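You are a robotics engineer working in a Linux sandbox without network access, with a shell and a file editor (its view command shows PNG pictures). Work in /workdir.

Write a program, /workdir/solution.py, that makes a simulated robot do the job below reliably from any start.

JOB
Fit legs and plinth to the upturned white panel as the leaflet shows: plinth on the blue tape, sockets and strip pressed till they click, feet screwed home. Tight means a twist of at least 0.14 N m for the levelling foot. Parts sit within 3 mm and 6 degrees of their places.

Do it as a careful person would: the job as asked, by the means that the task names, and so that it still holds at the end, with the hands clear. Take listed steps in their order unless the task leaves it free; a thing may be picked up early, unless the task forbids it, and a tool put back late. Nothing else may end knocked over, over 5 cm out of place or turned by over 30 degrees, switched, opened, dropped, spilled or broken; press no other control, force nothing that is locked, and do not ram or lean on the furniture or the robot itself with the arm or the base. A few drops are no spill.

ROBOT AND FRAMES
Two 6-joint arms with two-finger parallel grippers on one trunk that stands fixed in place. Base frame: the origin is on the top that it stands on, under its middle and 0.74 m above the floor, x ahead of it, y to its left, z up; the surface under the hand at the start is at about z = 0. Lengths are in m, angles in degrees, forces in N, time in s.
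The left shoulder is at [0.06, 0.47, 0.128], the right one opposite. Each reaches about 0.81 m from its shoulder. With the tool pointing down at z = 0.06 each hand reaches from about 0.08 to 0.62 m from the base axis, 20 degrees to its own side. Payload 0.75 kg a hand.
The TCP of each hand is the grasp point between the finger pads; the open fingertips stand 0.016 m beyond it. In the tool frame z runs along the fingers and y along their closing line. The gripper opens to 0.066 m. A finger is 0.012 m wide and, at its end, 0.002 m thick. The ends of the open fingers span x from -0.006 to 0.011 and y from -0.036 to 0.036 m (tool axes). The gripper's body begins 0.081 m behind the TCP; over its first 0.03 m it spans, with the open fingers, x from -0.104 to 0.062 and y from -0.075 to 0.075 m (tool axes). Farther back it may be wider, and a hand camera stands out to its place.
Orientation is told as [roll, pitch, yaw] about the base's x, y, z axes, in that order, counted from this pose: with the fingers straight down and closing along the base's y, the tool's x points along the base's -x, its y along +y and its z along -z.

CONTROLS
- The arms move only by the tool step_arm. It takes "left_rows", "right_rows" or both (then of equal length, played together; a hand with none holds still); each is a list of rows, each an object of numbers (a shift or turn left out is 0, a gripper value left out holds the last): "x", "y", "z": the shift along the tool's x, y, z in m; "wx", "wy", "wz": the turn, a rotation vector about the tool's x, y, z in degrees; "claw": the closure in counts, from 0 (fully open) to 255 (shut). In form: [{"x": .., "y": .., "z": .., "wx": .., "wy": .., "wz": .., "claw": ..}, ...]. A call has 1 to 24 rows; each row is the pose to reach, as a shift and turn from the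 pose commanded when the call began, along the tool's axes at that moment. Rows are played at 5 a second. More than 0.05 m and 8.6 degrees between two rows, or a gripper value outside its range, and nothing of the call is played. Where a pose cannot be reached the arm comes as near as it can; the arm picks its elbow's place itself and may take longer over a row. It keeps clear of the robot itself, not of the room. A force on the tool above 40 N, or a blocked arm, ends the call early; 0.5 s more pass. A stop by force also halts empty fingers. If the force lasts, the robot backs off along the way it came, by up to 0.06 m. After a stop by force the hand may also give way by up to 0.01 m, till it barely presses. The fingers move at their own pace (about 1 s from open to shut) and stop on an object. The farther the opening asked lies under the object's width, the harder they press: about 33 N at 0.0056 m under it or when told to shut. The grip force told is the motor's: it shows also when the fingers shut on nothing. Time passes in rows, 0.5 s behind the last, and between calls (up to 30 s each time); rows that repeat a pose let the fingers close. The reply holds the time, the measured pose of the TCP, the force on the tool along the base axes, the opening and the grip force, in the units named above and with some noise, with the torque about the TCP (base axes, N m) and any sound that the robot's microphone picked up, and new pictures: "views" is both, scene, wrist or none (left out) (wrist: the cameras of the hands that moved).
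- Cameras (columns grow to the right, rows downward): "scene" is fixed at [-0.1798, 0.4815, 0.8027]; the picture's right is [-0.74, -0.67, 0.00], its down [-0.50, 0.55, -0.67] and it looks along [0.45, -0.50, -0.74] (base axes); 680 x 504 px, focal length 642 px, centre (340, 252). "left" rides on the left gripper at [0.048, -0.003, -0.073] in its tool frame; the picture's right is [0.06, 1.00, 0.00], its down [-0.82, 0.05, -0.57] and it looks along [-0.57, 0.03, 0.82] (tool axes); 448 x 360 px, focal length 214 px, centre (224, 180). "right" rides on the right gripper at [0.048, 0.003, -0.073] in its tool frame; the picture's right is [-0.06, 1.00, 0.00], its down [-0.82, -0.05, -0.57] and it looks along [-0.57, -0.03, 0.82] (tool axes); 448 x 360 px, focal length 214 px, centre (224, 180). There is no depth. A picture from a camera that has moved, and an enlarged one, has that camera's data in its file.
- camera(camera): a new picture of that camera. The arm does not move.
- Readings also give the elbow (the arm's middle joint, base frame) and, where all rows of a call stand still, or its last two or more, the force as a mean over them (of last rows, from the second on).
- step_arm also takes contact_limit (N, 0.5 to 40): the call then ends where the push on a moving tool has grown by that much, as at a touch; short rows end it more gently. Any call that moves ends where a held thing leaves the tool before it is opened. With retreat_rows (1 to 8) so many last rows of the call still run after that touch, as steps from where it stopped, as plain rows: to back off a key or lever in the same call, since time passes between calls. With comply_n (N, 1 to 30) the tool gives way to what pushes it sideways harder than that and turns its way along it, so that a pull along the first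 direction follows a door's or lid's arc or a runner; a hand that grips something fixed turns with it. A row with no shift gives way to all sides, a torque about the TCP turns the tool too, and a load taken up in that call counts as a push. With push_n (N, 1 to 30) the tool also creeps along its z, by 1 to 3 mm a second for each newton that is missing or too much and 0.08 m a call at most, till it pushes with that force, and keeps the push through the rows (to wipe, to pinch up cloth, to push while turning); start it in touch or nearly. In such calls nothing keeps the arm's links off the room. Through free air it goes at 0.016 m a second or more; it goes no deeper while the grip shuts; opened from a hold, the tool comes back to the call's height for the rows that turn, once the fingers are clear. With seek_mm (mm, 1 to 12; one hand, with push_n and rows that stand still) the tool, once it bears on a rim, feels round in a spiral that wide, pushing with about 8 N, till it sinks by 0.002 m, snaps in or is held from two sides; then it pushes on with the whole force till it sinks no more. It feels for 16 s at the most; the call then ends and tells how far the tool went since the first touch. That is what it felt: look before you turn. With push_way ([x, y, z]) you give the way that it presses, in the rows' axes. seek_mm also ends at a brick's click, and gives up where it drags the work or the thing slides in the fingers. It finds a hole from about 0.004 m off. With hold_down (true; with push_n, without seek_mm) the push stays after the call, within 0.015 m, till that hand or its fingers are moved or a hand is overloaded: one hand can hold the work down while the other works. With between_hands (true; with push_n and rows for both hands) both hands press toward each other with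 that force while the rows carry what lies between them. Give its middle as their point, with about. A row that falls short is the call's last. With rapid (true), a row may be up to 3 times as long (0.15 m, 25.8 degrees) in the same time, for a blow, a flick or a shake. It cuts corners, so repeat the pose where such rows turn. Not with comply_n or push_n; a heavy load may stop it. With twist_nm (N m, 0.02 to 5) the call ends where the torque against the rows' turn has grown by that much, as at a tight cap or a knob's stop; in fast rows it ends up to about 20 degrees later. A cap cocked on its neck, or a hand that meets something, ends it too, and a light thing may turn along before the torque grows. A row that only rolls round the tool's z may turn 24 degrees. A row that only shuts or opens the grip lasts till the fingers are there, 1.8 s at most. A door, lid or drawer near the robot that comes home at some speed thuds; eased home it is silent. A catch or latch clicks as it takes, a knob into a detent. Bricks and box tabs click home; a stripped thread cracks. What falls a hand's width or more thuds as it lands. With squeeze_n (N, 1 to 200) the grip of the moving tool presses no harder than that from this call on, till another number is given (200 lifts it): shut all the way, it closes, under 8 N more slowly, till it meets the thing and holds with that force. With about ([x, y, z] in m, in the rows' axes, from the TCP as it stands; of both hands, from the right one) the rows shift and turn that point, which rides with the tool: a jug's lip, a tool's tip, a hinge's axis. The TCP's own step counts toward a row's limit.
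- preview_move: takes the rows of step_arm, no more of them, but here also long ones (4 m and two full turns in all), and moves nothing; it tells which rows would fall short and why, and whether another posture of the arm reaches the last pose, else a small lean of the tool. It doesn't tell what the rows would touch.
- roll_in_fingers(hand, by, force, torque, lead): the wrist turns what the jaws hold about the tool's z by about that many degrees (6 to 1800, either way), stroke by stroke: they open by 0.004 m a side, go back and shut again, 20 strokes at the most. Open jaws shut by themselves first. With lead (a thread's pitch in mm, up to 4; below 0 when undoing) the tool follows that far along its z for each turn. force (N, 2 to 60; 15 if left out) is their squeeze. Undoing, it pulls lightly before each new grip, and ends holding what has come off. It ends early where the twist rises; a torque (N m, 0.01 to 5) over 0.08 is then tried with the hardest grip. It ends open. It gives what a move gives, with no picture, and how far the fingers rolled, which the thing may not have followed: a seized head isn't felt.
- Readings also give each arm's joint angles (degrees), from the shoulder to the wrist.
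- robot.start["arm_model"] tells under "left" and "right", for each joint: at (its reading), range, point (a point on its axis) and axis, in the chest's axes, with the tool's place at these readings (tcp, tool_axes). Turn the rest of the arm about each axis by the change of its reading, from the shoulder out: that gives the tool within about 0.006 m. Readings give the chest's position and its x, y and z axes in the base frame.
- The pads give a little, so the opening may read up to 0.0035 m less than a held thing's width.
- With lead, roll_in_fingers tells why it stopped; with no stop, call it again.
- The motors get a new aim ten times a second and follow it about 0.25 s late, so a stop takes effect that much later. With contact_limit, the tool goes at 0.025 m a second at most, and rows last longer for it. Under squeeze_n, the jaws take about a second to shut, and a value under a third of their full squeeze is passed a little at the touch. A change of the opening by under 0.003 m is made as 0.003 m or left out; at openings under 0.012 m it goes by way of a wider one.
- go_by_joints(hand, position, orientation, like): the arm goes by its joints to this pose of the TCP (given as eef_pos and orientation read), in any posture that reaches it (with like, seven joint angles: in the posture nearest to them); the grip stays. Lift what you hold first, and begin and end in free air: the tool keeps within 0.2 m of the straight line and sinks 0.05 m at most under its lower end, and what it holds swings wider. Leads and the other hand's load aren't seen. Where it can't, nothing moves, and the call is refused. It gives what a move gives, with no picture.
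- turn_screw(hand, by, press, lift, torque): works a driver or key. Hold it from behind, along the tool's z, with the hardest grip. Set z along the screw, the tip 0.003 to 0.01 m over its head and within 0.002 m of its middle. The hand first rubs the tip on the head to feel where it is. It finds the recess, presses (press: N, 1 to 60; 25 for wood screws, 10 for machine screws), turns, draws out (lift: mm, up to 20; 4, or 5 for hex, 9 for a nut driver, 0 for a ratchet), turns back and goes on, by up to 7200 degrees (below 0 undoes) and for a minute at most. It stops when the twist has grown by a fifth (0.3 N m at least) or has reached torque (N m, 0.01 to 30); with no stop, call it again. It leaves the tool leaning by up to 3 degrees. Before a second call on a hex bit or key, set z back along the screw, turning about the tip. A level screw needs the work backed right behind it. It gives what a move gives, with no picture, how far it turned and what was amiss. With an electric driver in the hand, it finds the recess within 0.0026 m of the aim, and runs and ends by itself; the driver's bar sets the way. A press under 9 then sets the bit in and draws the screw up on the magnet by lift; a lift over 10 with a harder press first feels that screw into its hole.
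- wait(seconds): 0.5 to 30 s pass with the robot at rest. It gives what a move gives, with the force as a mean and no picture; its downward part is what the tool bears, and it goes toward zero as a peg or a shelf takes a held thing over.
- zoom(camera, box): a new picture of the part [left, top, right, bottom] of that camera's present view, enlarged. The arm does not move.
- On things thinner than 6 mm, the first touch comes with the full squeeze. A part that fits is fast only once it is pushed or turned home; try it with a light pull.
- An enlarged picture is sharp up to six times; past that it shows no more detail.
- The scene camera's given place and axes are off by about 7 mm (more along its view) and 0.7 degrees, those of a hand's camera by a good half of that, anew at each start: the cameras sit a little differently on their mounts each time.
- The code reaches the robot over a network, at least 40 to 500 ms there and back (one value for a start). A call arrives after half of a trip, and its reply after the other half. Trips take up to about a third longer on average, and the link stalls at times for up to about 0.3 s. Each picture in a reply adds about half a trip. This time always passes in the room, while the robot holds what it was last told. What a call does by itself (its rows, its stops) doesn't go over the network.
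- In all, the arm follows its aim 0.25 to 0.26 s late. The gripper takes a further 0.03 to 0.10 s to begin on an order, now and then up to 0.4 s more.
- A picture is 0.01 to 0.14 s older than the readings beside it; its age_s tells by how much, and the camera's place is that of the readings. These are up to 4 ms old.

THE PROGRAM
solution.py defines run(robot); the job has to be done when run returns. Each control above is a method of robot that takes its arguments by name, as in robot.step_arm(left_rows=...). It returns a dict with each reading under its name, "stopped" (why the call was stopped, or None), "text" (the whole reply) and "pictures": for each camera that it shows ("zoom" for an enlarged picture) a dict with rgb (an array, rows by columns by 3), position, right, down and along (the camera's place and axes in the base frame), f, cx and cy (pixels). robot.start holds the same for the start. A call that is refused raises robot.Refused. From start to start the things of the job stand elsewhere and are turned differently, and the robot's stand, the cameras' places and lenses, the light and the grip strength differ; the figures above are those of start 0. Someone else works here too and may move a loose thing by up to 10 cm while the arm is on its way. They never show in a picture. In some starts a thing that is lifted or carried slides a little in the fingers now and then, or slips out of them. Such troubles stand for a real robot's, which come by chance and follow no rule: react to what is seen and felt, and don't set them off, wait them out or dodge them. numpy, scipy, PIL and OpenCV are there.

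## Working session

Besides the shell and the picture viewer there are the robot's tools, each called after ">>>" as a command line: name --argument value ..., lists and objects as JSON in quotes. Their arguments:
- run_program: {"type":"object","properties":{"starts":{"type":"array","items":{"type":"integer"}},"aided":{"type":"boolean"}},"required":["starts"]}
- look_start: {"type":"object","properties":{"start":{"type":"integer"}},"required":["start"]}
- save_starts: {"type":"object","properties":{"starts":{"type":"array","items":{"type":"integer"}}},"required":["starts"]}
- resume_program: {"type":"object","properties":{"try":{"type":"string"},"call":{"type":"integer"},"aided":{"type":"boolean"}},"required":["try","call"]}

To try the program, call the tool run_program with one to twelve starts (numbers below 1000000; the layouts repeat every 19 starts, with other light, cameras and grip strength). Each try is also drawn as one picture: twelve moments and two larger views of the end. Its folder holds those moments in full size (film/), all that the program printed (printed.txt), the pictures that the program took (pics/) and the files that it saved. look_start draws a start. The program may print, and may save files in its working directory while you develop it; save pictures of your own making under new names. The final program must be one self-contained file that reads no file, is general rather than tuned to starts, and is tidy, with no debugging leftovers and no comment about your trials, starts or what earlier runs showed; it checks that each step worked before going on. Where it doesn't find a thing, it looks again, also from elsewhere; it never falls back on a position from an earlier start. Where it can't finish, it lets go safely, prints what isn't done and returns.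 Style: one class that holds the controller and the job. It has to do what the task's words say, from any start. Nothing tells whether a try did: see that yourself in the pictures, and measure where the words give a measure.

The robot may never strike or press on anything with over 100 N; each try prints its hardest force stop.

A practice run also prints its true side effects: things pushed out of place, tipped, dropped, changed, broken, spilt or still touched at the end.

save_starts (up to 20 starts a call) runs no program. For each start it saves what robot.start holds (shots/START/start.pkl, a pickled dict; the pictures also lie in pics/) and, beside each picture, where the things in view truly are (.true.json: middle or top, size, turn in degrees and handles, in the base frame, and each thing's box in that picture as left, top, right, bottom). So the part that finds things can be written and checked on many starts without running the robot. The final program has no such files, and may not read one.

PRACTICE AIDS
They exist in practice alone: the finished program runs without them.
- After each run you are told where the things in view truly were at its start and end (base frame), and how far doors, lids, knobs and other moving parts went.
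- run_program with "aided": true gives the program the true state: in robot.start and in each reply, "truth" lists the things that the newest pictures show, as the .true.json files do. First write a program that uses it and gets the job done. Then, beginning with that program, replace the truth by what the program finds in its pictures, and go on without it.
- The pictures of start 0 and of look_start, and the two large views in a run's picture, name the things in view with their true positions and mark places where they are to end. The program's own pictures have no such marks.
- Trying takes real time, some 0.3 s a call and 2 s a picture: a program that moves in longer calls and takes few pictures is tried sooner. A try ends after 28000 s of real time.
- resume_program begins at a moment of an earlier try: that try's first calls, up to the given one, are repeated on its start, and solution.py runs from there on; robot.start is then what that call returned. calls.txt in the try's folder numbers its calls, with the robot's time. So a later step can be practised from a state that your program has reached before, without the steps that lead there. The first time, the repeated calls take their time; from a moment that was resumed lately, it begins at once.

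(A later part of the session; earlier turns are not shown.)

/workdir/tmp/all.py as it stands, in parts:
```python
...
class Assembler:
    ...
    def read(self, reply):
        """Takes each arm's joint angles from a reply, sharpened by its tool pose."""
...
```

```bash
cd /workdir && cat src/d_arm.py src/d_hand.py src/e_class.py src/f_0move.py
```

```text
# ---------------------------------------------------------------- arms

JOINTS = [0, 1, 3, 4, 5, 6]
FLIP = np.diag([-1.0, 1.0, -1.0])
FLANGE = rot(1, np.pi / 2)
STIFFNESS = np.array([43, 250, 227, 10, 37, 10])


def make_arm(start, name):
    """Link lengths of an arm from its given model; the left arm's joints are mirrored."""
    model = start["arm_model"][name]
    points, at = np.array(model["point"]), np.radians(model["at"])
    mirror, upper = model["axis"][0][2], points[3] - points[1]
    return Record(
        name=name, side=np.sign(points[1, 1]), signs=np.array([mirror, 1, 1, mirror, 1, mirror]),
        shoulder=points[1] + start["chest position"][2] * UP, upper=np.linalg.norm(upper),
        bend=np.arctan2(upper @ rot(2, mirror * at[0])[:, 0], upper[2]) - at[1],
        fore=np.linalg.norm(points[5] - points[3]), hand=np.linalg.norm(model["tcp"] - points[5]),
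        limits=np.radians(model["range"])[JOINTS], offset=np.zeros(6), base=np.eye(4),
        errors=np.zeros(18), lead=np.zeros((2, 6)), aim=None, load=None, grasp=None)


def forward(arm, q):
    """Tool poses for joint angles."""
    q = np.moveaxis(np.asarray(q), -1, 0)
    waist = rot(2, q[0])
    forearm = waist @ rot(1, q[1] + q[2] - np.pi / 2)
    R = forearm @ rot(0, q[3]) @ rot(1, q[4]) @ rot(0, q[5]) @ FLANGE
    return pose(arm.shoulder + arm.upper * (waist @ rot(1, q[1] + arm.bend))[..., 2]
                + arm.fore * forearm[..., 0] + arm.hand * R[..., 2], R)


def inverse(arm, T):
    """Joint angles, elbow up, for tool poses; NaN where they are out of reach."""
    wrist = T[..., :3, 3] - arm.hand * T[..., :3, 2] - arm.shoulder
    reach = np.linalg.norm(wrist, axis=-1)
    cosine = (reach ** 2 - arm.upper ** 2 - arm.fore ** 2) / (2 * arm.upper * arm.fore)
    elbow = np.arccos(np.where(np.abs(cosine) <= 1, cosine, np.nan))
    q1, q3 = np.arctan2(wrist[..., 1], wrist[..., 0]), elbow + arm.bend
    q2 = (np.arccos(wrist[..., 2] / reach) - arm.bend
          - np.arctan2(arm.fore * np.sin(elbow), arm.upper + arm.fore * np.cos(elbow)))
    forearm = rot(2, q1) @ rot(1, q2 + q3 - np.pi / 2)
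    W = np.swapaxes(forearm, -1, -2) @ T[..., :3, :3] @ FLANGE.T
    return np.stack([q1, q2, q3, np.arctan2(W[..., 1, 0], -W[..., 2, 0]),
                     np.arccos(np.clip(W[..., 0, 0], -1, 1)),
                     np.arctan2(W[..., 0, 1], W[..., 0, 2])], -1)


def tool_at(arm, q):
    """Where the tool truly is at these joint readings."""
    return arm.base @ forward(arm, q + arm.offset)


def joints_for(arm, T):
    """The joint readings at which the tool is truly at T."""
    return inverse(arm, inv(arm.base) @ T) - arm.offset


def jacobian(arm, q):
    """Tool shift and turn, in base axes, for each radian of each joint."""
    T, nudged = forward(arm, q), forward(arm, q + 1e-5 * np.eye(6))
    turns = Rotation.from_matrix(nudged[:, :3, :3] @ T[:3, :3].T).as_rotvec()
    return np.c_[nudged[:, :3, 3] - T[:3, 3], turns].T / 1e-5


def friction(arm, q):
    """How far each joint hangs past its aim, and the half width of its dead band."""
    out = np.linalg.norm(forward(arm, q)[..., :2, 3] - arm.shoulder[:2], axis=-1)[..., None]
    sag = np.array([0, 0, 0.3, 0, 0.03, 0]) + out * [0, 2.8, 0, 0, 0, 0]
    band = np.array([0.18, 0.45, 0.4, 0.2, 0.33, 0.1]) + out * [0, 1.4, 0, 0, 0, 0]
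    return sag * DEG, band * DEG


def tool_pose(position, yaw=0.0, pitch=0.0, roll=0.0):
    """A downward tool whose camera looks toward yaw, leaned forward and sideways (degrees)."""
    return pose(position, rot(2, yaw * DEG) @ rot(1, -pitch * DEG) @ rot(0, roll * DEG) @ FLIP)


def rest_pose(arm):
    return tool_pose((0.26, 0.47 * arm.side, 0.27))


TABLE = (0.04, -0.56), (0.62, 0.52)
SURVEY = [(0.17, 0.30, 0.27, 0, 0, 0), (0.35, 0.30, 0.27, 0, 0, 0), (0.34, 0.42, 0.28, -90, 0, 0),
          (0.33, 0.27, 0.28, -90, 0, 0), (0.30, 0.08, 0.24, -90, 0, 0), (0.28, 0.04, 0.22, 0, 0, 0),
          (0.29, 0.06, 0.16, -40, 20, 0), (0.30, 0.02, 0.17, 20, -10, -25), (0.36, 0.08, 0.17, 90, 0, 0),
          (0.34, 0.06, 0.17, 180, 0, 20), (0.24, 0.20, 0.24, 170, 0, 0), (0.33, 0.26, 0.28, 90, 0, 0),
          (0.34, 0.39, 0.30, 90, 0, 0)]


# ---------------------------------------------------------------- grasps and clearance

FULL_OPENING = 66 * MM
PLAY, LIFT, HOVER = 12 * MM, 30 * MM, 12 * MM
DETOUR_COST = 5
PINCH = np.array([3.3, 0, 9]) * MM
MAP_LOW, MAP_CELL, MAP_SHAPE = np.array([-0.3, -0.9]), 2 * MM, (600, 900)
MARGINS = (1.2, 6, 12, 22)


def skin(block, step):
    """Points on a convex block's surface, about step apart."""
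    hull, points = ConvexHull(block), []
    for corners in hull.points[hull.simplices]:
        n = int(np.ptp(corners, axis=0).max() / step) + 1
        points += [np.array([i, j, n - i - j]) @ corners / n for i in range(n + 1) for j in range(n + 1 - i)]
    points = np.array(points)
    return np.vstack([block, points[np.unique(np.rint(points / step), axis=0, return_index=True)[1]]])


def hand_points():
    """The shut hand's surface in tool axes, and which way each point goes as it opens."""
    tip = np.vstack([box((-1.7, 8.3), (0, 1.5), (16,)), box((-9.5, 12.5), (2, 10), (-4,))])
    fingers = np.vstack([skin(tip * MM, 5 * MM)] + [skin(block, 14 * MM) for block in finger_blocks(0)[1::2]])
    body = [box((-22, 22), (-40, 40), (-78, -56)), box((-24, 24), (-78, 78), (-95, -72)),
            box((40, 66), (-22, 22), (-110, -75)), box((-113, -24), (-30, 30), (-135, -105))]
    body = np.vstack([skin(block * MM, 18 * MM) for block in body])
    return (np.vstack([fingers, fingers * [1, -1, 1], body]),
            np.repeat([0.5, -0.5, 0], [len(fingers), len(fingers), len(body)])[:, None] * [0, 1, 0])


HAND, HAND_SLIDE = hand_points()


def add_grasps(kind, holds):
    """Tool poses in the part's frame, all round each hold: (pinch point, closing axis, width, cost)."""
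    grasps = []
    for point, axis, width, cost in holds:
        for side, angle in product((1, -1), np.arange(0, 360, 7.5)):
            closing = side * unit(np.array(axis, float))
            across = np.array([1.0, 0, 0]) if axis[2] else np.cross(closing, -UP)
            R = np.c_[across, closing, np.cross(across, closing)] @ rot(1, angle * DEG)
            T = pose(np.array(point) * MM, R) @ pose(-PINCH)
            points = apply(T, HAND + HAND_SLIDE * (width + 8) * MM)
            if all((points @ P[:, :3].T + P[:, 3]).max(1).min() > 1.5 * MM for P in kind.planes):
                grasps.append((T, width * MM, cost))
    kind.grasps, kind.widths, kind.grasp_costs = (np.array(column) for column in zip(*grasps))
    kind.skin = skin(kind.corners, 12 * MM)


X, Y = (1, 0, 0), (0, 1, 0)
add_grasps(SOCKET, [((0, 0, 18), X, 35, 0), ((0, 0, 18), Y, 35, 0.5)])
add_grasps(LEG, [((0, 0, z), axis, 24, cost) for axis in (X, Y) for z, cost in ((60, 0), (38, 1.5), (15, 1))])
add_grasps(COLLAR, [((0, 0, 11), X, 36, 0)])
add_grasps(FOOT, [((0, 0, 11), rot(2, yaw * DEG)[0], 41, 0) for yaw in range(0, 180, 30)])
add_grasps(PLINTH, [((0, 0, 26), Y, 16, 0)] + [((x, 0, 72), Y, 16, 6) for x in (-62, 62)])
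add_grasps(GRILLE, [((0, 0, 36), Y, 17.6, 0), ((0, 0, 9), Y, 17.6, 2)])
add_grasps(STRIP, [((0, 0, 9), Y, 21, 0)])


def height_maps(things):
    """The room's height over each cell, grown by each of the margins."""
    heights = np.zeros(MAP_SHAPE, np.float32)
    for thing in things:
        corners = (apply(thing.T, thing.kind.corners)[:, :2] - MAP_LOW) / MAP_CELL
        low, high = np.clip([corners.min(0), corners.max(0) + 2], 0, MAP_SHAPE).astype(int)
        patch = np.s_[low[0]:high[0], low[1]:high[1]]
        spots = np.moveaxis(np.mgrid[patch], 0, -1) * MAP_CELL + MAP_LOW
        heights[patch] = np.maximum(heights[patch], top_height(thing.kind, thing.T, spots))
    sizes = [2 * int(np.ceil(margin * MM / MAP_CELL)) + 1 for margin in MARGINS]
    return np.array([cv2.dilate(heights, cv2.getStructuringElement(cv2.MORPH_ELLIPSE, (size, size)))
                     + margin * MM for size, margin in zip(sizes, MARGINS)])


def headroom(heights, points):
    """How far points lie above a height map."""
    i, j = np.moveaxis(np.rint((points[..., :2] - MAP_LOW) / MAP_CELL).astype(int), -1, 0)
    return points[..., 2] - heights[i.clip(0, MAP_SHAPE[0] - 1), j.clip(0, MAP_SHAPE[1] - 1)]


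def strain(arm, q):
    """A cost for postures near a limit or near full stretch; inf beyond them."""
    room = np.minimum(q - arm.limits[:, 0], arm.limits[:, 1] - q).min(-1) / DEG
    bent = (q[..., 2] - arm.bend) / DEG
    cost = (0.3 * (q[..., 5] / np.pi) ** 2 + 0.3 * (q[..., 3] / (45 * DEG)) ** 2
            + np.maximum(0, 1 - room / 15) + 2 * np.maximum(0, 1 - bent / 35) ** 2)
    return np.where((room > 4) & (bent > 12), cost, np.inf)


def grasp_costs(arm, kind, poses, lift, maps):
    """How awkward each grasp is on a part at each pose, from which it has to rise by lift."""
    tools = poses[:, None] @ kind.grasps
    lean = np.arccos(np.clip(-tools[..., 2, 2], -1, 1)) / DEG
    costs = np.full(lean.shape, np.inf)
    i, j = np.nonzero(lean < 56)
    tools = tools[i, j]
    cost = (lean[i, j] / 22) ** 2 + (tools[:, 2, 1] / 0.3) ** 2 + np.max(
        [strain(arm, joints_for(arm, T)) for T in (tools, lifted(tools, lift), backed(tools, 40 * MM))], 0)
    for k in np.array_split(np.flatnonzero(np.isfinite(cost)), len(i) // 2000 + 1):
        points = apply(tools[k], HAND + HAND_SLIDE * (kind.widths[j[k]] + PLAY)[:, None, None])
        upper = points[:, HAND[:, 2] < -20 * MM]
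        blocked = (headroom(maps[0], points).min(1) < 0) | (headroom(maps[1], upper).min(1) < 0)
        tight = (1.0 * (headroom(maps[2], upper).min(1) < 0) + 0.4 * (headroom(maps[3], upper).min(1) < 0)
                 + 0.7 * (headroom(maps[1], points).min(1) < -6 * MM))
        costs[i[k], j[k]] = np.where(blocked, np.inf, cost[k] + tight)
    return costs + kind.grasp_costs / 2


class Failure(Exception):
    """A step that could not be done."""


class Assembler:
    """The controller of both arms, and the job."""

    def __init__(self, robot):
        self.robot = robot
        self.arms = {name: make_arm(robot.start, name) for name in ("left", "right")}
        self.read(robot.start)
        for name, arm in self.arms.items():
            picture = robot.start["pictures"][name]
            axes = Rotation.from_matrix(np.c_[picture["right"], picture["down"], picture["along"]])
            camera = pose(picture["position"], axes.as_matrix())
            arm.given_mount = arm.mount = inv(forward(arm, arm.q)) @ camera
        self.panel, self.furniture, self.parts = None, [], []

    def read(self, reply):
        """Takes each arm's joint angles from a reply, sharpened by its tool pose."""
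        weights = np.array([8, 8, 8, 1, 1, 1.0])
        for name, arm in self.arms.items():
            q = np.radians(reply[name + "_joint angles"])[JOINTS] * arm.signs
            turn = Rotation.from_euler("xyz", reply[name + "_orientation"], degrees=True)
            T, J = forward(arm, q), jacobian(arm, q) * weights[:, None]
            miss = np.r_[reply[name + "_eef_pos"] - T[:3, 3],
                         Rotation.from_matrix(turn.as_matrix() @ FLIP @ T[:3, :3].T).as_rotvec()]
            arm.q = q + np.linalg.solve(J.T @ J + np.eye(6), J.T @ (weights * miss))
            arm.width, arm.force = reply[name + "_grip_width"], np.array(reply[name + "_contact_force"])

    def call(self, control, **arguments):
        """Uses a control, and returns why it was stopped, if it was."""
        self.reply = getattr(self.robot, control)(**arguments)
        self.read(self.reply)
        return self.reply["stopped"]

    # ------------------------------------------------------------ moving

    def jump(self, arm, q):
        """Goes to joint angles outright, after which the pose that rows count from is known."""
        arm.aim = q - friction(arm, q)[0]
        T = forward(arm, arm.aim)
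        angles = Rotation.from_matrix(T[:3, :3] @ FLIP).as_euler("xyz", degrees=True)
        self.call("go_by_joints", hand=arm.name, position=T[:3, 3].tolist(), orientation=angles.tolist(),
                  like=np.insert(arm.aim * arm.signs / DEG, 2, 0).tolist())

    def play(self, arm, aims, opening=None, **options):
        """Plays joint aims as rows, split where they are too far apart."""
        steps, last = [], arm.aim
        for aim in aims:
            step = diff(forward(arm, last), forward(arm, aim))
            count = int(max(np.linalg.norm(step[:3]) / 0.046, np.linalg.norm(step[3:]) / (8.2 * DEG))) + 1
            steps += list(np.linspace(last, aim, count + 1)[1:])
            last = aim
        claw = {} if opening is None else {"claw": 255 * float(np.clip(1 - opening / FULL_OPENING, 0, 1))}
        while steps:
            start, batch = forward(arm, arm.aim), steps[:24]
            batch = batch[:1 + sum(np.abs(aim - arm.aim).max() < 150 * DEG for aim in batch[1:])]
            rows = [diff(start, forward(arm, aim)) / [1, 1, 1, DEG, DEG, DEG] for aim in batch]
            rows = [dict(zip(("x", "y", "z", "wx", "wy", "wz"), row.tolist()), **claw) for row in rows]
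            arm.aim, steps = batch[-1], steps[len(batch):]
            stop = self.call("step_arm", **{arm.name + "_rows": rows}, **options)
            if stop:
                self.jump(arm, arm.q)
            if arm.load and arm.width < arm.grip - 4 * MM:
                self.forget(arm.load)
                part, arm.load = arm.load, None
                raise Failure("the %s slipped out of the fingers" % part.kind.name)
            if stop:
                return stop
        return None

    def follow(self, arm, path, opening=None, **options):
        """Moves through joint angles, leading each joint by its friction, and then lets it rest."""
        path = np.array(path)
        sag, band = friction(arm, path)
        lead = band * np.clip(np.diff(np.vstack([arm.q, path]), axis=0) / (0.04 * DEG), -1, 1)
        aims = path - sag + lead
        return self.play(arm, [*aims, aims[-1], aims[-1] - lead[-1]], opening, **options)

    def tool(self, arm):
        return tool_at(arm, arm.q)

    def glide(self, arm, goal, opening=None, pace=12 * MM, **options):
        """Moves the tool in a straight line, slowing toward its end."""
        start = self.tool(arm)
        step = diff(start, goal)
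        count = int(max(np.linalg.norm(step[:3]) / pace, np.linalg.norm(step[3:]) / (6 * DEG)) * 1.5) + 1
        shares = 1 - np.linspace(1, 0, count + 1)[1:] ** 1.5
        path = joints_for(arm, np.array([bump(start, share * step) for share in shares]))
        if not np.isfinite(path).all() or np.abs(np.diff(np.vstack([arm.q, path]), axis=0)).max() > 1:
            raise Failure("a pose is out of the %s arm's reach" % arm.name)
        return self.follow(arm, path, opening, **options)

    def align(self, arm, goal, point, tolerance, reach=0.02, sinking=False):
        """Nudges the tool till a point on it, and things within reach of that, are on their goal.

        Every joint that moves scatters a little while the others stick, so as few as possible move.
        If sinking, the shoulder's turn that follows is reckoned in. Returns the miss that is left.
        """
        weights = np.array([1, 1, 1 if sinking else 0.5, 0.04, 0.04, reach])
        free = [1] if sinking else []
        choices = [list(joints) for n in range(1, 5)
                   for joints in combinations(sorted(set(range(6)) - set(free)), n)]
        for attempt in range(9):
            now = self.tool(arm) @ pose(point)
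            error = weights * np.kron(np.eye(2), now[:3, :3]).dot(diff(now, goal @ pose(point)))
            J = jacobian(arm, arm.q + arm.offset)
            J[:3] += np.cross(J[3:].T, now[:3, :3] @ point).T
            J *= weights[:, None]

            def outcome(joints):
                turns = np.linalg.lstsq(J[:, joints + free], error, rcond=None)[0]
                left = ((error - J[:, joints + free] @ turns) ** 2).sum()
                return left + ((J[:, joints] * 0.05 * DEG) ** 2).sum(), joints, turns[:len(joints)]

            miss = np.sqrt(outcome([])[0])
            if miss < tolerance * MM * (1 + 0.1 * attempt) or attempt == 8:
                return miss
            _, joints, turns = min(map(outcome, choices), key=lambda result: result[0])
            self.nudge(arm, joints, turns)

    def nudge(self, arm, joints, turns):
        """Turns some joints a little, and learns from that how far they must be led."""
        start, (sag, band), way = arm.q, friction(arm, arm.q), (turns > 0).astype(int)
        rest = start - sag
        rest[joints] += turns
        push = rest.copy()
        push[joints] += np.sign(turns) * (band[joints] + arm.lead[way, joints])
        self.play(arm, [push, push, rest])
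        gone = (arm.q - start)[joints] * np.sign(turns)
        self.note("nudge", j=joints, t=np.round(turns / DEG * 100), gone=np.round((arm.q - start) / DEG * 100)) #DEV
        arm.lead[way, joints] += np.clip(0.4 * (np.abs(turns) - gone), -0.1 * DEG, 0.1 * DEG)
        arm.lead[way, joints] += 0.04 * DEG * (gone < 0.03 * DEG)

    def sink(self, arm, distance):
        """Lowers the tool by the shoulder alone, on an arc from which it cannot stray."""
        start, (sag, band), shoulder = arm.q, friction(arm, arm.q), np.eye(6)[1]
        turn = -distance / jacobian(arm, start)[2, 1]
        aims = [start - sag + shoulder * (np.sign(turn) * band + share * turn)
                for share in np.r_[np.linspace(0, 1, 2 + int(min(abs(distance) / (2 * MM), 5))), 1]]
        return self.play(arm, aims + [start - sag + shoulder * turn])

    def route(self, arm, goal, maps):
        """Joint angles along a clear way to a goal: up by the shoulder, across, and down again."""
        points = HAND + HAND_SLIDE * FULL_OPENING
        close = HAND + HAND_SLIDE * arm.width
        if arm.load:
            close = np.vstack([close, apply(inv(arm.grasp), arm.load.kind.skin)])
            points = close

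        def line(a, b):
            step = diff(forward(arm, a), forward(arm, b))
            count = max(np.linalg.norm(step[:3]) / 0.01, np.abs(b - a).max() / (2 * DEG))
            return np.linspace(a, b, int(count) + 2)

        def clear(a, b, level, surface):
            return headroom(maps[level], apply(tool_at(arm, line(a, b)), surface)).min() > 0

        def rises(q):
            raised = [q - np.eye(6)[1] * angle * DEG for angle in (0, 2, 4, 7, 10, 14, 19, 25)]
            return [up for up in raised if clear(up, up, 3, points)]

        def length(way):
            return sum(np.abs((b - a) * [2, 4, 2, 1, 1, 0.7]).max() for a, b in zip(way, way[1:]))

        rng = np.random.default_rng(0)
        vias = [joints_for(arm, tool_pose(rng.uniform((0.15, -0.4, 0.18), (0.4, 0.4, 0.33)),
                                          rng.uniform(-180, 180))) for _ in range(80)]
        vias = [q for q in vias if np.isfinite(strain(arm, q))]
        ends = list(product(rises(arm.q), rises(goal)))
        ways = sorted(([arm.q, a, b, goal] for a, b in ends), key=length)
        ways += sorted(([arm.q, a, via, b, goal] for a, b in ends[::3] for via in vias), key=length)[:300]
        for way in ways:
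            if all(clear(a, b, 3, points) for a, b in zip(way[1:-2], way[2:-1])):
                fine = np.vstack([line(a, b)[1:] for a, b in zip(way, way[1:]) if (a != b).any()])
                return np.vstack([fine[3:-4:4], fine[-4::2][:2], goal])
        raise Failure("the %s arm has no clear way" % arm.name)

    def travel(self, arm, goal, opening=None, above=0.0):
        """Takes a hand through free air to a tool pose, or as far above it as the shoulder lifts it."""
        target = joints_for(arm, goal)
        if not np.isfinite(target).all():
            raise Failure("a pose is out of the %s arm's reach" % arm.name)
        target[1] += above / jacobian(arm, target)[2, 1]
        return self.follow(arm, self.route(arm, target, self.maps(arm.load)), opening)

    def maps(self, without=None):
        things = self.furniture + [part for part in self.parts if part is not without]
        return height_maps(things + [make_part(PANEL, self.panel)])
```

```bash
cd /workdir && cat src/f_1cal.py src/f_2search.py src/f_3plan.py src/f_4pick.py
```

```text
    # ------------------------------------------------------------ pictures and calibration

    def make_view(self, arm, picture):
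        axes = Rotation.from_matrix(np.c_[picture["right"], picture["down"], picture["along"]])
        camera = pose(picture["position"], axes.as_matrix())
        view = Record(arm=arm, q=inverse(arm, camera @ inv(arm.given_mount)), width=arm.width,
                      f=picture["f"], centre=np.array([picture["cx"], picture["cy"]]) - 0.5)
        develop(view, picture["rgb"])
        self.pose_view(view)
        view.clear = finger_mask(view)
        return view

    @staticmethod
    def pose_view(view):
        view.tool = tool_at(view.arm, view.q)
        view.T = view.tool @ view.arm.mount

    def find_fingers(self, arm, views):
        """Places the camera on the hand by the fingers, which are dark in all its pictures."""
        still = Record(**vars(views[0]))
        still.T, still.clear = arm.given_mount, np.ones_like(still.clear)
        still.light = np.percentile([view.light for view in views], 70, axis=0).astype(np.float32)
        outline, light = finger_outline(still.width), np.log(still.light.max(2) + 0.02) / 2
        points, normals = outline.edges[:, :3], outline.edges[:, 6:9]
        shifts = pose(np.array(list(product(np.arange(-15, 15.1, 1.25), repeat=3))) * MM)
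        outside, inside = (sample(light, project(still, apply(shifts, points + d * normals))[0])
                           for d in (1.2 * MM, -1.2 * MM))
        shift = shifts[np.clip(outside - inside, -0.6, 0.6).sum(1).argmax()]
        found = fit([still], outline, shift, spread(3, 0.3), (1.5, 1, 0.7))
        arm.mount = arm.seen_mount = inv(found.T) @ arm.given_mount
        for view in views:
            self.pose_view(view)
            view.clear = finger_mask(view)
        arm.colours = colour_scale(views)

    def find_panel(self, views):
        """The panel's rough pose, and its edges in each picture that shows it well."""
        rims = [np.array([(x * (132 + d), y * (110 + d) + 9, 0) for t in np.linspace(-0.95, 0.95, 10)
                          for x, y in ((t, 1), (t, -1), (1, t), (-1, t))]) * MM for d in (-40, -6, 6)]
        points, signs = np.vstack(rims), np.repeat([0.5, 1, -1], len(rims[0]))
        poses = pose((0.32, 0, PANEL_TOP)) @ planar_steps(0.15, 0.015, range(0, 180, 8))
        rough = poses[sum(agreement(view, "white", points, signs, poses) for view in views).argmax()]
        poses = rough @ planar_steps(0.045, 0.005, range(-10, 11, 2))
        turn = pose((0, 18 * MM, 0), rot(2, np.pi))
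        sightings = ([], [])
        for view in views:
            scores = agreement(view, "white", points, signs, poses)
            if scores.max() > 30:
                for found, T in zip(sightings, (poses[scores.argmax()], poses[scores.argmax()] @ turn)):
                    found.append((view, fit([view], PANEL, T, spread(10, 3), (8, 6, 4, 3, 2))))
        best = int(np.argmax([sum(f.support * f.seen for _, f in found) for found in sightings]))
        return (rough, rough @ turn)[best], [find_edges(view, PANEL, found.T, 2 * MM, ())
                                            for view, found in sightings[best] if found.support > 0.5]

    def adjust(self, matches, blur):
        """Joint offsets, camera mounts, arm bases and the panel's pose that best explain the matched edges."""
        panel, arms = self.panel, list(self.arms.values())
        scale = np.r_[np.full(6, 2 * DEG), spread(0.7, 0.4), spread(3, 0.4)]

        def misses(x):
            self.panel = bump(panel, np.r_[x[:2] * MM, 0, 0, 0, x[2] * DEG])
            for arm, own in zip(arms, x[3:].reshape(2, -1) * scale):
                arm.errors, arm.offset, arm.mount = own, own[:6], bump(arm.seen_mount, own[6:12])
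                arm.base = bump(pose(arm.shoulder), own[12:]) @ pose(-arm.shoulder)
            result = [x[3:]]
            for m in matches:
                self.pose_view(m.view)
                pixels = project(m.view, apply(self.panel, PANEL.edges[m.index, :3]))[0]
                miss = ((m.found - pixels) * m.across).sum(1) / blur
                result.append(0.3 * np.sign(miss) * np.sqrt(m.weight * np.log1p(miss ** 2)))
            return np.concatenate(result)

        now = np.concatenate([np.zeros(3)] + [arm.errors / scale for arm in arms])
        misses(least_squares(misses, now, max_nfev=12).x)

    def calibrate(self, views):
        """Works out from the pictures of the panel where the hands truly are."""
        for arm in self.arms.values():
            self.find_fingers(arm, [view for view in views if view.arm is arm])
        self.panel, matches = self.find_panel(views)
        if any(sum(m.view.arm is arm for m in matches) < 3 for arm in self.arms.values()):
            return False
        for blur in (8, 2):
            self.adjust(matches, blur)
        for reach in (3, 1.5):
            for view in views:
                self.pose_view(view)
            matches = [find_edges(view, PANEL, self.panel, reach * MM, ()) for view in views]
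            self.adjust([m for m in matches if m], reach / 2)
        for view in views:
            self.pose_view(view)
        return fit(views, PANEL, self.panel, spread(1, 0.2), (1.5,)).support > 0.45

    # ------------------------------------------------------------ finding the parts

    def look(self, arm, box=None):
        """A new picture from a hand's camera, or of a part of its view."""
        if box is None:
            return self.make_view(arm, self.robot.camera(camera=arm.name)["pictures"][arm.name])
        return self.make_view(arm, self.robot.zoom(camera=arm.name, box=box)["pictures"]["zoom"])

    def first_look(self):
        """Pictures of the whole table from both hands, which calibrate them and show the parts."""
        views = []
        for arm in self.arms.values():
            self.jump(arm, inverse(arm, rest_pose(arm)))
        for arm in self.arms.values():
            for x, y, z, yaw, pitch, roll in SURVEY:
                self.jump(arm, inverse(arm, tool_pose((x, y * arm.side, z), yaw * arm.side, pitch, roll * arm.side)))
                self.call("wait", seconds=0.5)
                views.append(self.look(arm))
            self.jump(arm, inverse(arm, rest_pose(arm)))
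        if not self.calibrate(views):
            raise Failure("the panel was not found")
        self.search(views, *TABLE)

    def forget(self, part):
        self.parts = [other for other in self.parts if other is not part]

    def search(self, views, low, high):
        """Adds the missing parts that the pictures show between two corners of the table."""
        grid = gather(views, low, high)
        if not self.furniture:
            self.furniture = find_furniture(grid, self.panel) + self.robot_body()
            bare = cv2.erode(np.uint8(grid.votes["table"][0] > 0.2), np.ones((19, 19)))
            self.bare_spots = grid.cells[::5, ::5][bare[::5, ::5] > 0]
        free = grid.seen > 0.05
        for thing in self.furniture:
            if thing.kind.corners[:, 2].max() > 2 * TRAY_TOP:
                free &= np.isinf(top_height(thing.kind, thing.T, grid.cells, 12 * MM))
        for kind in KINDS:
            missing = kind.count - sum(part.kind is kind for part in self.parts)
            if missing == 0:
                continue
            guesses = (make_part(kind, T) for T in propose(grid, kind, free))
            guesses = (guess for guess in guesses if not any(overlap(guess, part) for part in self.parts))
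            others = [(part.kind, part.T) for part in self.parts]
            found = [examine(views, kind, guess.T, others) for guess in islice(guesses, 8 + 5 * missing)]
            for part in sorted(found, key=lambda part: -part.merit):
                if missing and part.merit > 0.4 and not any(overlap(part, other) for other in self.parts):
                    self.parts.append(part)
                    missing -= 1
            self.found=found #DEV

    def robot_body(self):
        """The trunk's pole and the arms' bases."""
        blocks = [lathe([(62, 0), (62, 600)], (20, 0), 8)]
        blocks += [lathe([(105, 0), (105, 20), (70, 170)], arm.shoulder[:2] / MM, 8)
                   for arm in self.arms.values()]
        return [make_part(solid([block], step=999), np.eye(4)) for block in blocks]

    # ------------------------------------------------------------ planning

    def stopovers(self, kind, maps):
        """Resting poses on free, flat spots where a part can be set down to be taken anew."""
        on_panel = apply(self.panel, box(range(-100, 101, 20), range(-100, 101, 20), (0,)) * MM)
        spots = np.vstack([on_panel, np.c_[self.bare_spots, 0 * self.bare_spots[:, 0]]])
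        spots = spots[np.abs(headroom(maps[3], spots) + MARGINS[3] * MM) < MM]
        chosen = []
        for spot in spots[np.argsort(np.linalg.norm((spots - self.panel[:3, 3]) * [1, 1, 0], axis=1))]:
            if len(chosen) < 16 and all(np.linalg.norm(spot - other) > 0.035 for other in chosen):
                chosen.append(spot)
        yaw, poses = np.arctan2(self.panel[1, 0], self.panel[0, 0]), []
        for rest in kind.rests:
            turns = np.arange(0, 360 / turns_alike(kind, rest), 30) * DEG + yaw
            for spot, turn in product(chosen, turns):
                T = pose(spot, rot(2, turn)) @ rest
                points = apply(T, kind.skin)
                level = abs(points[:, 2].min() - spot[2]) < MM
                points[:, 2] = spot[2] + MARGINS[1] * MM
                if level and np.abs(headroom(maps[1], points)).max() < MM:
                    poses.append(T)
        return np.array(poses).reshape(-1, 4, 4)

    def moves_for(self, part, slots, detour):
        """The first moves that take a part to one of the slots, by way of stopovers if detour."""
        kind, maps, arms = part.kind, self.maps(part), list(self.arms.values())
        targets = np.vstack([self.panel @ slot.place @ kind.symmetries for slot in slots])
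        owners = [slot for slot in slots for _ in kind.symmetries]
        costs = np.array([grasp_costs(arm, kind, targets, slots[0].depth + HOVER, maps) for arm in arms])
        if detour:
            stops = self.stopovers(kind, maps)
            there = np.array([grasp_costs(arm, kind, stops, LIFT, maps) for arm in arms])
            onward = costs.min(1)
            for _ in range(3):
                remaining = (there + onward[:, None]).min((0, 2))[:, None] + DETOUR_COST
                onward = np.minimum(onward, (there + remaining).min(1))
            costs = np.hstack([costs, there + remaining])
            targets, owners = np.vstack([targets, stops]), owners + [None] * len(stops)
        costs = costs + np.array([grasp_costs(arm, kind, part.T[None], LIFT, maps) for arm in arms])
        return [Record(cost=costs[a, t, g], arm=arms[a], part=part, grasp=kind.grasps[g], width=kind.widths[g],
                       target=targets[t], slot=owners[t], turn=kind.symmetries[t % len(kind.symmetries)])
                for a, t, g in zip(*np.unravel_index(np.argsort(costs, axis=None)[:3], costs.shape))
                if np.isfinite(costs[a, t, g])]

    def next_move(self, slots):
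        """The cheapest move toward filling one of the slots."""
        parts = [part for part in self.parts if part.kind is slots[0].kind and not part.slot]
        moves = [move for part in parts for move in self.moves_for(part, slots, False)]
        if not any(move.cost < DETOUR_COST for move in moves):
            moves = [move for part in parts for move in self.moves_for(part, slots, True)]
        return min(moves, key=lambda move: move.cost, default=None)

    # ------------------------------------------------------------ handling

    def neighbours(self, part):
        """The other parts that could hide some of this one."""
        return [(other.kind, other.T) for other in self.parts if other is not part
                and np.linalg.norm(other.T[:3, 3] - part.T[:3, 3]) < 0.08 + part.kind.radius + other.kind.radius]

    def open_to(self, arm, opening):
        self.play(arm, [arm.aim] * 2, opening)

    def pick(self, move):
        """Looks at a part from above it, takes it, and lifts it."""
        arm, part = move.arm, move.part
        self.travel(arm, backed(part.T @ move.grasp, 40 * MM), move.width + 2 * PLAY)
        found = examine([self.look(arm)], part.kind, part.T, self.neighbours(part), (6, 4, 2.5, 1.5))
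        self.note("pick look", merit=found.merit, moved=diff(part.T, found.T)) #DEV
        if found.merit < 0.35:
            self.forget(part)
            raise Failure("the %s is not where it was" % part.kind.name)
        part.T = found.T
        hold = part.T @ move.grasp
        self.glide(arm, backed(hold, 15 * MM), move.width + PLAY)
        self.align(arm, backed(hold, 15 * MM), PINCH, 2.5)
        self.glide(arm, hold, pace=6 * MM)
        self.align(arm, hold, PINCH, 1)
        self.open_to(arm, 0)
        self.note("gripped", width=arm.width, miss=diff(hold, self.tool(arm))) #DEV
        if not -5 * MM < arm.width - move.width < 3 * MM:
            self.release(arm, move.width)
            self.forget(part)
            raise Failure("the fingers missed the %s" % part.kind.name)
        arm.load, arm.grip, arm.grasp = part, arm.width, inv(part.T) @ self.tool(arm)
        self.glide(arm, lifted(self.tool(arm), LIFT), pace=8 * MM)

    def release(self, arm, width):
        """Opens the fingers a little and draws them back."""
        arm.load = None
        self.open_to(arm, width + PLAY)
        self.glide(arm, backed(self.tool(arm), 40 * MM))

    def assembly(self):
        """The panel with the sockets fitted so far, as one solid."""
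        return union([(PANEL, np.eye(4))] + [(SOCKET, part.slot.place) for part in self.parts
                                             if part.slot and part.kind is SOCKET])

    def shift_panel(self, T):
        """Takes over where the panel lies on the table, with everything on it."""
        flat = pose((T[0, 3], T[1, 3], PANEL_TOP), rot(2, np.arctan2(T[1, 0], T[0, 0])))
        for part in self.parts:
            if part.slot:
                part.T = flat @ inv(self.panel) @ part.T
        self.panel = flat

    def sight(self, arm, sigma, reaches):
        """Measures in one picture how the part sits in the fingers, and where the panel is."""
        view, part = self.look(arm), arm.load
        slack = moved_spread(arm.grasp @ pose(PINCH), spread((1.5, 0.5, 1.5), (1, 3, 1)))
        held = fit([view], part.kind, view.tool @ inv(arm.grasp), slack, (3, 2, 1.2, 0.8))
        others = [(other.kind, other.T) for other in self.parts if other.slot and other.kind is not SOCKET]
        built = fit([view], self.assembly(), self.panel, sigma, reaches, others + [(part.kind, held.T)])
        self.note("sight", held=held.support, n=held.seen, slid=diff(arm.grasp, inv(held.T) @ view.tool), built=built.support, m=built.seen, off=diff(self.panel, built.T)) #DEV
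        view.items=[(part.kind,held.T),(self.assembly(),built.T)]+others #DEV
        arm.grasp, part.T = inv(held.T) @ view.tool, held.T
        return view, built.T

    def bear_down(self, arm, tool, force, rows=3):
        """Holds a tool pose and adds the joint deflections that push straight down."""
        q = joints_for(arm, tool)
        aim = q - friction(arm, q)[0] - force * jacobian(arm, q)[2] / STIFFNESS
        return self.play(arm, np.linspace(arm.aim, aim, rows + 1)[1:])
```

```bash
cd /workdir && cat src/x_dev.py src/y_exp.py tmp/dl.py tmp/lib.py tmp/j.py; ls runs; ls runs/015_start1 runs/015_start1/pics | head -80
```

```text
import pickle, base64, zlib, traceback, time, io
np.set_printoptions(precision=1, suppress=True, linewidth=200)
U = np.array([1e3, 1e3, 1e3, 1 / DEG, 1 / DEG, 1 / DEG])
SHARED = {k.name: k for k in KINDS}
SHARED.update({"slot%d_%d" % (i, j): s for i, st in enumerate(STEPS) for j, s in enumerate(st)}, panel=PANEL)


def dumps(x):
    f = io.BytesIO(); p = pickle.Pickler(f); ids = {id(v): k for k, v in SHARED.items()}
    p.persistent_id = lambda o: ids.get(id(o)); p.dump(x); return f.getvalue()


def loads(b):
    u = pickle.Unpickler(io.BytesIO(b)); u.persistent_load = SHARED.get; return u.load()


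class Counter:
    def __init__(s, robot, n):
        s._r, s.n, s.start, s.Refused = robot, n, robot.start, robot.Refused

    def __getattr__(s, name):
        def f(**k):
            s.n += 1
            return getattr(s._r, name)(**k)
        return f


class Dev(Assembler):
    def __init__(s, robot, state=None):
        if state:
            s.__dict__.update(loads(zlib.decompress(base64.b64decode(state))))
            s.robot = Counter(robot, s.n)
            for a in s.arms.values(): a.__dict__.setdefault("lead", np.zeros((2, 6)))
            if "left_eef_pos" in robot.start: s.read(robot.start)
        else:
            Assembler.__init__(s, Counter(robot, 0))
        s.log, s.views, s.reply, s.truth = [], [], robot.start, {}

    def note(s, what, **k):
        out = []
        for a, v in k.items():
            if isinstance(v, np.ndarray): v = v * U if v.shape == (6,) else v
            elif isinstance(v, float): v = round(v * 1000, 1) if a in ("width", "h", "gap") else round(v, 2)
            out.append("%s=%s" % (a, v))
        with open("notes.txt", "a") as f: print("[%d %.0fs] %s" % (s.robot.n, s.reply.get("time", 0), what), *out, file=f)

    def call(s, control, **k):
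        stop = Assembler.call(s, control, **k); r = s.reply
        extra = [l for l in r["text"].split("\n") if not l.startswith(("left_", "right_", "time", "chest", "left joints", "right joints"))]
        if stop or extra: s.note(control, stop=stop, text=extra)
        s.log.append((s.robot.n, control, k, {a: v for a, v in r.items() if a not in ("pictures", "text")}, {h: (a.q, a.aim) for h, a in s.arms.items()}))
        return stop

    def make_view(s, arm, picture):
        v = Assembler.make_view(s, arm, picture); v.rgb = picture["rgb"]; v.n = s.robot.n
        v.state = (getattr(s, "panel", None), [(p.kind, p.T, p.slot) for p in s.parts], arm.load and arm.load.kind, arm.grasp)
        s.views.append(v); return v

    def align(s, arm, goal, point, tol, *a, **k):
        n = s.robot.n
        miss = Assembler.align(s, arm, goal, point, tol, *a, **k)
        if tol < 1: s.note("align", miss=float(miss * 1000), nudges=s.robot.n - n)
        return miss

    def checkpoint(s):
        s.n = s.robot.n
        d = {k: v for k, v in s.__dict__.items() if k not in ("robot", "log", "views", "reply", "truth", "found")}
        open("state_%04d.pkl" % s.n, "wb").write(dumps(d)); s.note("checkpoint")

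    def save(s):
        for v in s.views: v.smooth = v.light = v.tones = None
        open("log.pkl", "wb").write(dumps((s.log, s.views)))


def run(robot):
    s = Dev(robot, globals().get("STATE"))
    try:
        experiment(s)
    except Exception:
        print(traceback.format_exc())
    s.save()


def experiment(s):
    if s.panel is None:
        s.first_look(); s.note("parts", n=len(s.parts), p=" ".join("%s %.2f" % (p.kind.name, p.merit) for p in s.parts)); s.checkpoint()
    for step in STEPS[:3]:
      for tries in range(8):
        slots = [x for x in step if not any(p.slot is x for p in s.parts)]
        if not slots: break
        m = s.next_move(slots); arm = m.arm; kind = m.part.kind
        s.note("MOVE " + kind.name, cost=float(m.cost), arm=arm.name, at=m.part.T[:3, 3] * 1000, to=m.target[:3, 3] * 1000, stop=m.slot is None)
        for o in s.arms.values():
            if o is not arm and np.linalg.norm(diff(s.tool(o), rest_pose(o))[:3]) > 0.03: s.travel(o, rest_pose(o))
        s.pick(m)
        def rep(w): s.note(w, at=(s.tool(arm) @ inv(arm.grasp) - target)[:3, 3] * 1000, F=arm.force, width=arm.width)
        if m.slot is None:
            target = m.target
            s.travel(arm, lifted(target, HOVER) @ arm.grasp); s.sight(arm, spread(0.7, 0.15), (2, 1))
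            s.glide(arm, lifted(target, 3 * MM) @ arm.grasp); s.align(arm, lifted(target, 3 * MM) @ arm.grasp, PINCH, 1.5); s.sink(arm, 4 * MM); rep("set")
            m.part.T = target; s.release(arm, m.width); s.checkpoint(); continue
        d = m.slot.depth
        s.travel(arm, lifted(m.target, d + HOVER) @ arm.grasp, above=0.05)
        view, panel = s.sight(arm, spread((3, 3, 0.5), (0.1, 0.1, 1)), (6, 4, 2.5, 1.5, 1)); s.shift_panel(panel)
        target = s.panel @ m.slot.place @ m.turn
        def host(view):
            if kind is not COLLAR: return
            leg = min((p for p in s.parts if p.slot and p.kind is LEG), key=lambda p: np.linalg.norm(p.T[:3, 3] - target[:3, 3]))
            f = fit([view], LEG, leg.T, spread(0.5, 1), (3, 2, 1.2, 0.8), s.neighbours(leg)); view.items.append((LEG, f.T))
            s.note("leg", sup=f.support, n=f.seen, d=diff(leg.T, f.T), top=(apply(f.T, LEG.bore[None]) - apply(leg.T, LEG.bore[None])) * 1000)
        host(view)
        s.glide(arm, lifted(target, d + 4 * MM) @ arm.grasp, pace=8 * MM)
        for attempt in range(4):
            view, panel = s.sight(arm, spread(0.7, 0.15), (2, 1.5, 1)); host(view)
            target = panel @ m.slot.place @ m.turn
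            s.align(arm, lifted(target, d) @ arm.grasp, inv(arm.grasp)[:3, 3], 0.35, kind.radius, True); rep("hover")
            h = (s.tool(arm) @ inv(arm.grasp) - target)[2, 3]
            s.sink(arm, h - d + 5 * MM); rep("sunk")
            h = (s.tool(arm) @ inv(arm.grasp) - target)[2, 3]
            if h < d - 2.5 * MM: break
            s.sink(arm, -4 * MM)
        else: return
        seat = target @ arm.grasp
        s.glide(arm, lifted(seat, -2.5 * MM), pace=4 * MM); rep("down")
        for F in {SOCKET: (14, 19, 24, 28, 32), LEG: (10, 16)}.get(kind, ()):
            stop = s.bear_down(arm, s.tool(arm), F); rep("press %d" % F)
            if stop or "snap" in s.reply["text"] or arm.force[2] > 33: break
        s.bear_down(arm, s.tool(arm), 0); rep("relax")
        m.part.T, m.part.slot = s.panel @ m.slot.place, m.slot
        s.release(arm, m.width); s.checkpoint()
exec(open('/workdir/tmp/lib.py').read())
exec(open('/workdir/src/x_dev.py').read())
def load(run):
    log,views=loads(open(f'/workdir/runs/{run}/log.pkl','rb').read())
    for v in views: develop(v,v.rgb)
    return log,views
def state(run,n=None):
    f=sorted(glob.glob(f'/workdir/runs/{run}/state_*.pkl'))[-1] if n is None else f'/workdir/runs/{run}/state_{n:04d}.pkl'
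    A=Assembler.__new__(Assembler); A.__dict__.update(loads(open(f,'rb').read())); A.note=lambda *a,**k:None; return A
def shown(v,scale=1,gamma=1,r=None):
    items=getattr(v,'items',None)
    if items is None: items=[(k,T) for k,T,s in v.state[1]]+([(PANEL,v.state[0])] if v.state[0] is not None else [])
    im=draw(v,items,scale,gamma,r or int(8+3*scale)); cv2.putText(im,str(v.n),(4,16),0,0.6,(255,255,0),2); return im
import sys,pickle,glob,json,time,os
from PIL import Image
open('/workdir/tmp/all.py','w').write(''.join(open(f).read() for f in sorted(glob.glob('/workdir/src/[a-f]_*.py')))); exec(compile(open('/workdir/tmp/all.py').read(),'/workdir/tmp/all.py','exec'))
np.set_printoptions(precision=2,suppress=True,linewidth=180)
def campose(p): return pose(p['position'],Rotation.from_matrix(np.c_[p['right'],p['down'],p['along']]).as_matrix())
def mkview(p,T=None):
    v=Record(T=campose(p) if T is None else T,f=p['f'],centre=np.array([p['cx'],p['cy']])-0.5,rgb=p['rgb'],smooth=cv2.GaussianBlur(p['rgb'].astype(np.float32),(0,0),0.7),clear=np.pad(np.ones((p['rgb'].shape[0]-6,p['rgb'].shape[1]-6),np.uint8),3)); develop(v,p['rgb']); return v
def loadpic(path):
    p=json.load(open(path[:-4]+'.json')); p['rgb']=np.array(Image.open(path).convert('RGB')); return p
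def toolpose(r,h): return pose(r[h+'_eef_pos'],Rotation.from_euler('xyz',r[h+'_orientation'],degrees=True).as_matrix()@np.diag([-1.,1,-1]))
def draw(v,items,scale=2,gamma=1.0,r=12):
    im=cv2.resize((255*(getattr(v,'rgb',v.smooth)/255.)**gamma).astype(np.uint8),None,fx=scale,fy=scale,interpolation=cv2.INTER_CUBIC)
    for k,(shape,T) in enumerate(items):
        m=find_edges(v,shape,T,0.001,[it for j,it in enumerate(items) if j!=k])
        if m is None: continue
        for q in project(v,apply(T,shape.edges[m.index,:3]))[0]:
            cv2.circle(im,tuple(((q+0.5)*scale*16-8).astype(int)),r,(0,255,0),-1,cv2.LINE_AA,4)
    return im
def tile(ims,cols,out='tmp/a.png'):
    ims=list(ims)
    while len(ims)%cols: ims.append(0*ims[0])
    Image.fromarray(np.vstack([np.hstack(ims[i:i+cols]) for i in range(0,len(ims),cols)])).save(out)

def survey(k,run='013'):
    st,sc,log=pickle.load(open(f'runs/{run}_start{k}/log.pkl','rb')); A=Assembler(Record(start=st)); views=[]
    for h,r,c in log: A.read(r); views.append(A.make_view(A.arms[h],c['pictures'][h]))
    truth={}
    for t in [t for x in [st,sc]+[c for h,r,c in log] for t in (x.get('truth') or [])]:
        if 'centre' in t: truth[(t['name'],tuple(np.round(t['centre'],2)))]=t
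    return A,views,list(truth.values())
exec(open('tmp/dl.py').read())
np.set_printoptions(precision=2)
run,h,n0,n1=sys.argv[1],sys.argv[2],int(sys.argv[3]),int(sys.argv[4])
log,views=load(run); A=state(run); a=A.arms[h]; q0=None
for n,c,kw,r,st in log:
    if n0<=n<=n1:
        q,aim=st[h]
        if q0 is None: q0=q; print(np.degrees(q0),np.degrees(friction(a,q0)[1]))
        print(n,len(kw.get(h+'_rows',[])),'dq',np.degrees(q-q0),'q-aim-sag',np.degrees(q-aim-friction(a,q)[0]),(tool_at(a,q)-tool_at(a,q0))[:3,3]*1000,r[h+'_contact_force']); q0=q
002_start1
003_start2
004_start2
005_start2
006_start1
006_start18
006_start3
007_start2
008_start5
009_start2
010_start0
010_start5
011_start5
012_start5
013_start1
013_start11
013_start13
013_start14
013_start17
013_start18
013_start2
013_start4
014_start1
014_start18
014_start2
015_start1
015_start18
015_start2
runs/015_start1:
calls.txt
film
film.png
log.pkl
notes.txt
pics
printed.txt
solution.py
state_0082.pkl

runs/015_start1/pics:
000_left.json
000_left.png
000_right.json
000_right.png
000_scene.json
000_scene.png
006_left.json
006_left.png
009_left.json
009_left.png
013_left.json
013_left.png
016_left.json
016_left.png
020_left.json
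020_left.png
023_left.json
023_left.png
027_left.json
027_left.png
030_left.json
030_left.png
034_left.json
034_left.png
038_left.json
038_left.png
041_left.json
041_left.png
045_left.json
045_left.png
048_left.json
048_left.png
053_right.json
053_right.png
057_right.json
057_right.png
060_right.json
060_right.png
064_right.json
064_right.png
067_right.json
067_right.png
071_right.json
071_right.png
074_right.json
074_right.png
078_right.json
078_right.png
081_right.json
081_right.png
085_right.json
085_right.png
088_right.json
088_right.png
092_right.json
092_right.png
095_right.json
095_right.png
100_left.json
100_left.png
107_left.json
107_left.png
110_left.json
110_left.png
115_left.json
115_left.png
122_left.json
122_left.png
```

View /workdir/start0/pics/000_scene.png

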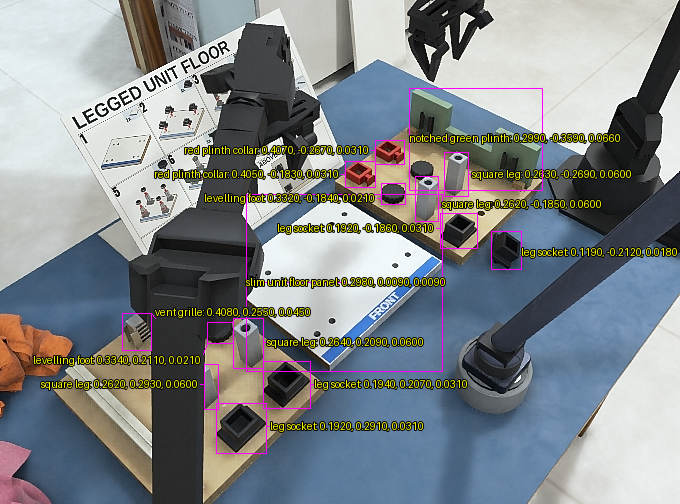

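```bash
cd /workdir && cat runs/015_start1/notes.txt | cut -c1-220; cat runs/014_start1/notes.txt | cut -c1-200 | head -60; python3 - <<'E'
import json,glob
for f in sorted(glob.glob('shots/0/pics/*.true.json'))[:1]:
    print(f); print(open(f).read()[:1500])
E
ls pics shots | head -60
```

```text
[82 92s] parts n=17 p=plinth 0.85 strip 0.76 grille 0.88 collar 0.90 collar 0.86 leg 0.76 leg 0.76 leg 0.73 leg 0.71 socket 0.79 socket 0.77 socket 0.66 socket 0.61 foot 0.87 foot 0.86 foot 0.86 foot 0.60
[82 92s] checkpoint
[82 92s] MOVE socket cost=0.03 arm=left at=[232.2 270.8  21.2] to=[215.1  16.1  18. ] stop=False
[84 116s] pick look merit=0.83 moved=[ 0.4 -0.5 -0.  -1.1  0.4 -0.6]
[87 122s] gripped width=34.7 miss=[-0.4  0.4  0.  -0.2 -0.1 -0.1]
[90 129s] sight held=0.66 n=196 slid=[ 0.2 -0.1 -0.   0.1  0.8  0.2] built=0.97 m=125 off=[ 0.  -0.2 -0.2 -0.   0.   0. ]
[92 132s] sight held=0.71 n=195 slid=[ 0.  -0.  -0.1  0.  -0.2  0. ] built=0.99 m=81 off=[ 0.1  0.1 -0.2 -0.   0.  -0. ]
[93 134s] nudge j=[3, 4, 5] t=[-17. -51.  22.] gone=[-1000.   1000.  -2000.  -1088.6 -3781.5   -57.3]
[94 135s] nudge j=[4, 5] t=[18. 25.] gone=[-1000.  -2000.   4000.    286.5   458.4  1604.3]
[94 135s] align miss=0.27 nudges=2
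[94 135s] hover at=[ 0.3 -1.  13.8] F=[ 0.6  0.  -1.2] width=34.7
[95 137s] sunk at=[-0.  -0.1  7.9] F=[-0.3 -0.7 -0.1] width=34.7
[97 139s] sight held=0.7 n=194 slid=[-0.1  0.   0.   0.1  0.1  0. ] built=0.99 m=75 off=[ 0.2  0.4 -0.1 -0.   0.  -0. ]
[98 140s] nudge j=[3, 4] t=[-11.   9.] gone=[   -0.      0.  -6000.  -1547.    114.6   -57.3]
[99 142s] nudge j=[3, 4] t=[17. 14.] gone=[   -0.  -2000.   2000.   1890.8  2807.5  -916.7]
[100 143s] nudge j=[3, 4, 5] t=[-16. -37.  20.] gone=[ 1000.   1000.   4000.   -859.4 -2463.7  2234.5]
[100 143s] align miss=0.2 nudges=3
[100 143s] hover at=[0.1 0.1 9.6] F=[ 0.5 -2.5 -0.6] width=34.7
[101 144s] sunk at=[-0.1  0.2  7.8] F=[-0.5  0.  -0.9] width=34.7
[103 146s] sight held=0.68 n=193 slid=[-0.  0. -0.  0.  0.  0.] built=0.99 m=76 off=[ 0.1  0.3 -0.2 -0.   0.  -0. ]
[103 146s] align miss=0.29 nudges=0
[103 146s] hover at=[ 0.3 -0.1 10.7] F=[ 1.4 -6.4 -0.2] width=34.7
[104 148s] sunk at=[-0.1  0.5  8.2] F=[-0.8 -0.6  0.3] width=34.7
[106 150s] sight held=0.68 n=193 slid=[-0. -0.  0. -0.  0.  0.] built=0.99 m=76 off=[ 0.2  0.  -0.4 -0.   0.  -0. ]
[106 150s] align miss=0.24 nudges=0
[106 150s] hover at=[ 0.2 -0.1 11.2] F=[ 1.9 -6.1  0.4] width=34.7
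[107 152s] sunk at=[ 0.1 -0.   8.1] F=[ 0.1  0.6 -0.1] width=34.7
shots/0/pics/000_left.true.json
{"time_s": 0.0, "things": [{"name": "slim unit floor panel", "centre": [0.298, 0.009, 0.009], "size": [0.264, 0.24, 0.018], "yaw": -90.0, "tilt": 0, "foot_top_z": [0.0, 0.018], "box": [15, 0, 294, 134]}, {"name": "square leg", "centre": [0.264, 0.209, 0.06], "size": [0.024, 0.024, 0.075], "yaw": -89.0, "tilt": 0, "foot_top_z": [0.022, 0.097]}, {"name": "square leg", "centre": [0.262, -0.185, 0.06], "size": [0.024, 0.024, 0.075], "yaw": -89.0, "tilt": 0, "foot_top_z": [0.022, 0.097]}, {"name": "square leg", "centre": [0.262, 0.293, 0.06], "size": [0.024, 0.024, 0.075], "yaw": -89.0, "tilt": 0, "foot_top_z": [0.022, 0.097]}, {"name": "square leg", "centre": [0.263, -0.269, 0.06], "size": [0.024, 0.024, 0.075], "yaw": -89.0, "tilt": 0, "foot_top_z": [0.022, 0.097]}, {"name": "red plinth collar", "centre": [0.405, -0.183, 0.031], "size": [0.036, 0.049, 0.018], "yaw": -89.0, "tilt": 0, "foot_top_z": [0.022, 0.04], "box": [0, 105, 38, 149]}, {"name": "red plinth collar", "centre": [0.407, -0.267, 0.031], "size": [0.036, 0.049, 0.018], "yaw": -89.0, "tilt": 0, "foot_top_z": [0.022, 0.04]}, {"name": "notched green plinth", "centre": [0.299, -0.359, 0.066], "size": [0.264, 0.024, 0.088], "yaw": 1.0, "tilt": 0, "foot_top_z": [0.022, 0.11]}, {"name": "vent grille", "centre": [0.408, 0.255, 0.045], "size": [0.112, 0.021, 0.045], "yaw": -89.0, "tilt": 0, "foot_top_z": [0.022, 0.067], "box": [315, 121, 423, 152]}, {"name": "leg socket", "centre": [0.194, 0.207, 0.031], "size": [0.054, 0.03
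pics:

shots:
0
1
10
11
12
13
14
15
16
17
18
2
3
4
5
6
7
8
9cat: runs/014_start1/notes.txt: No such file or directory
```

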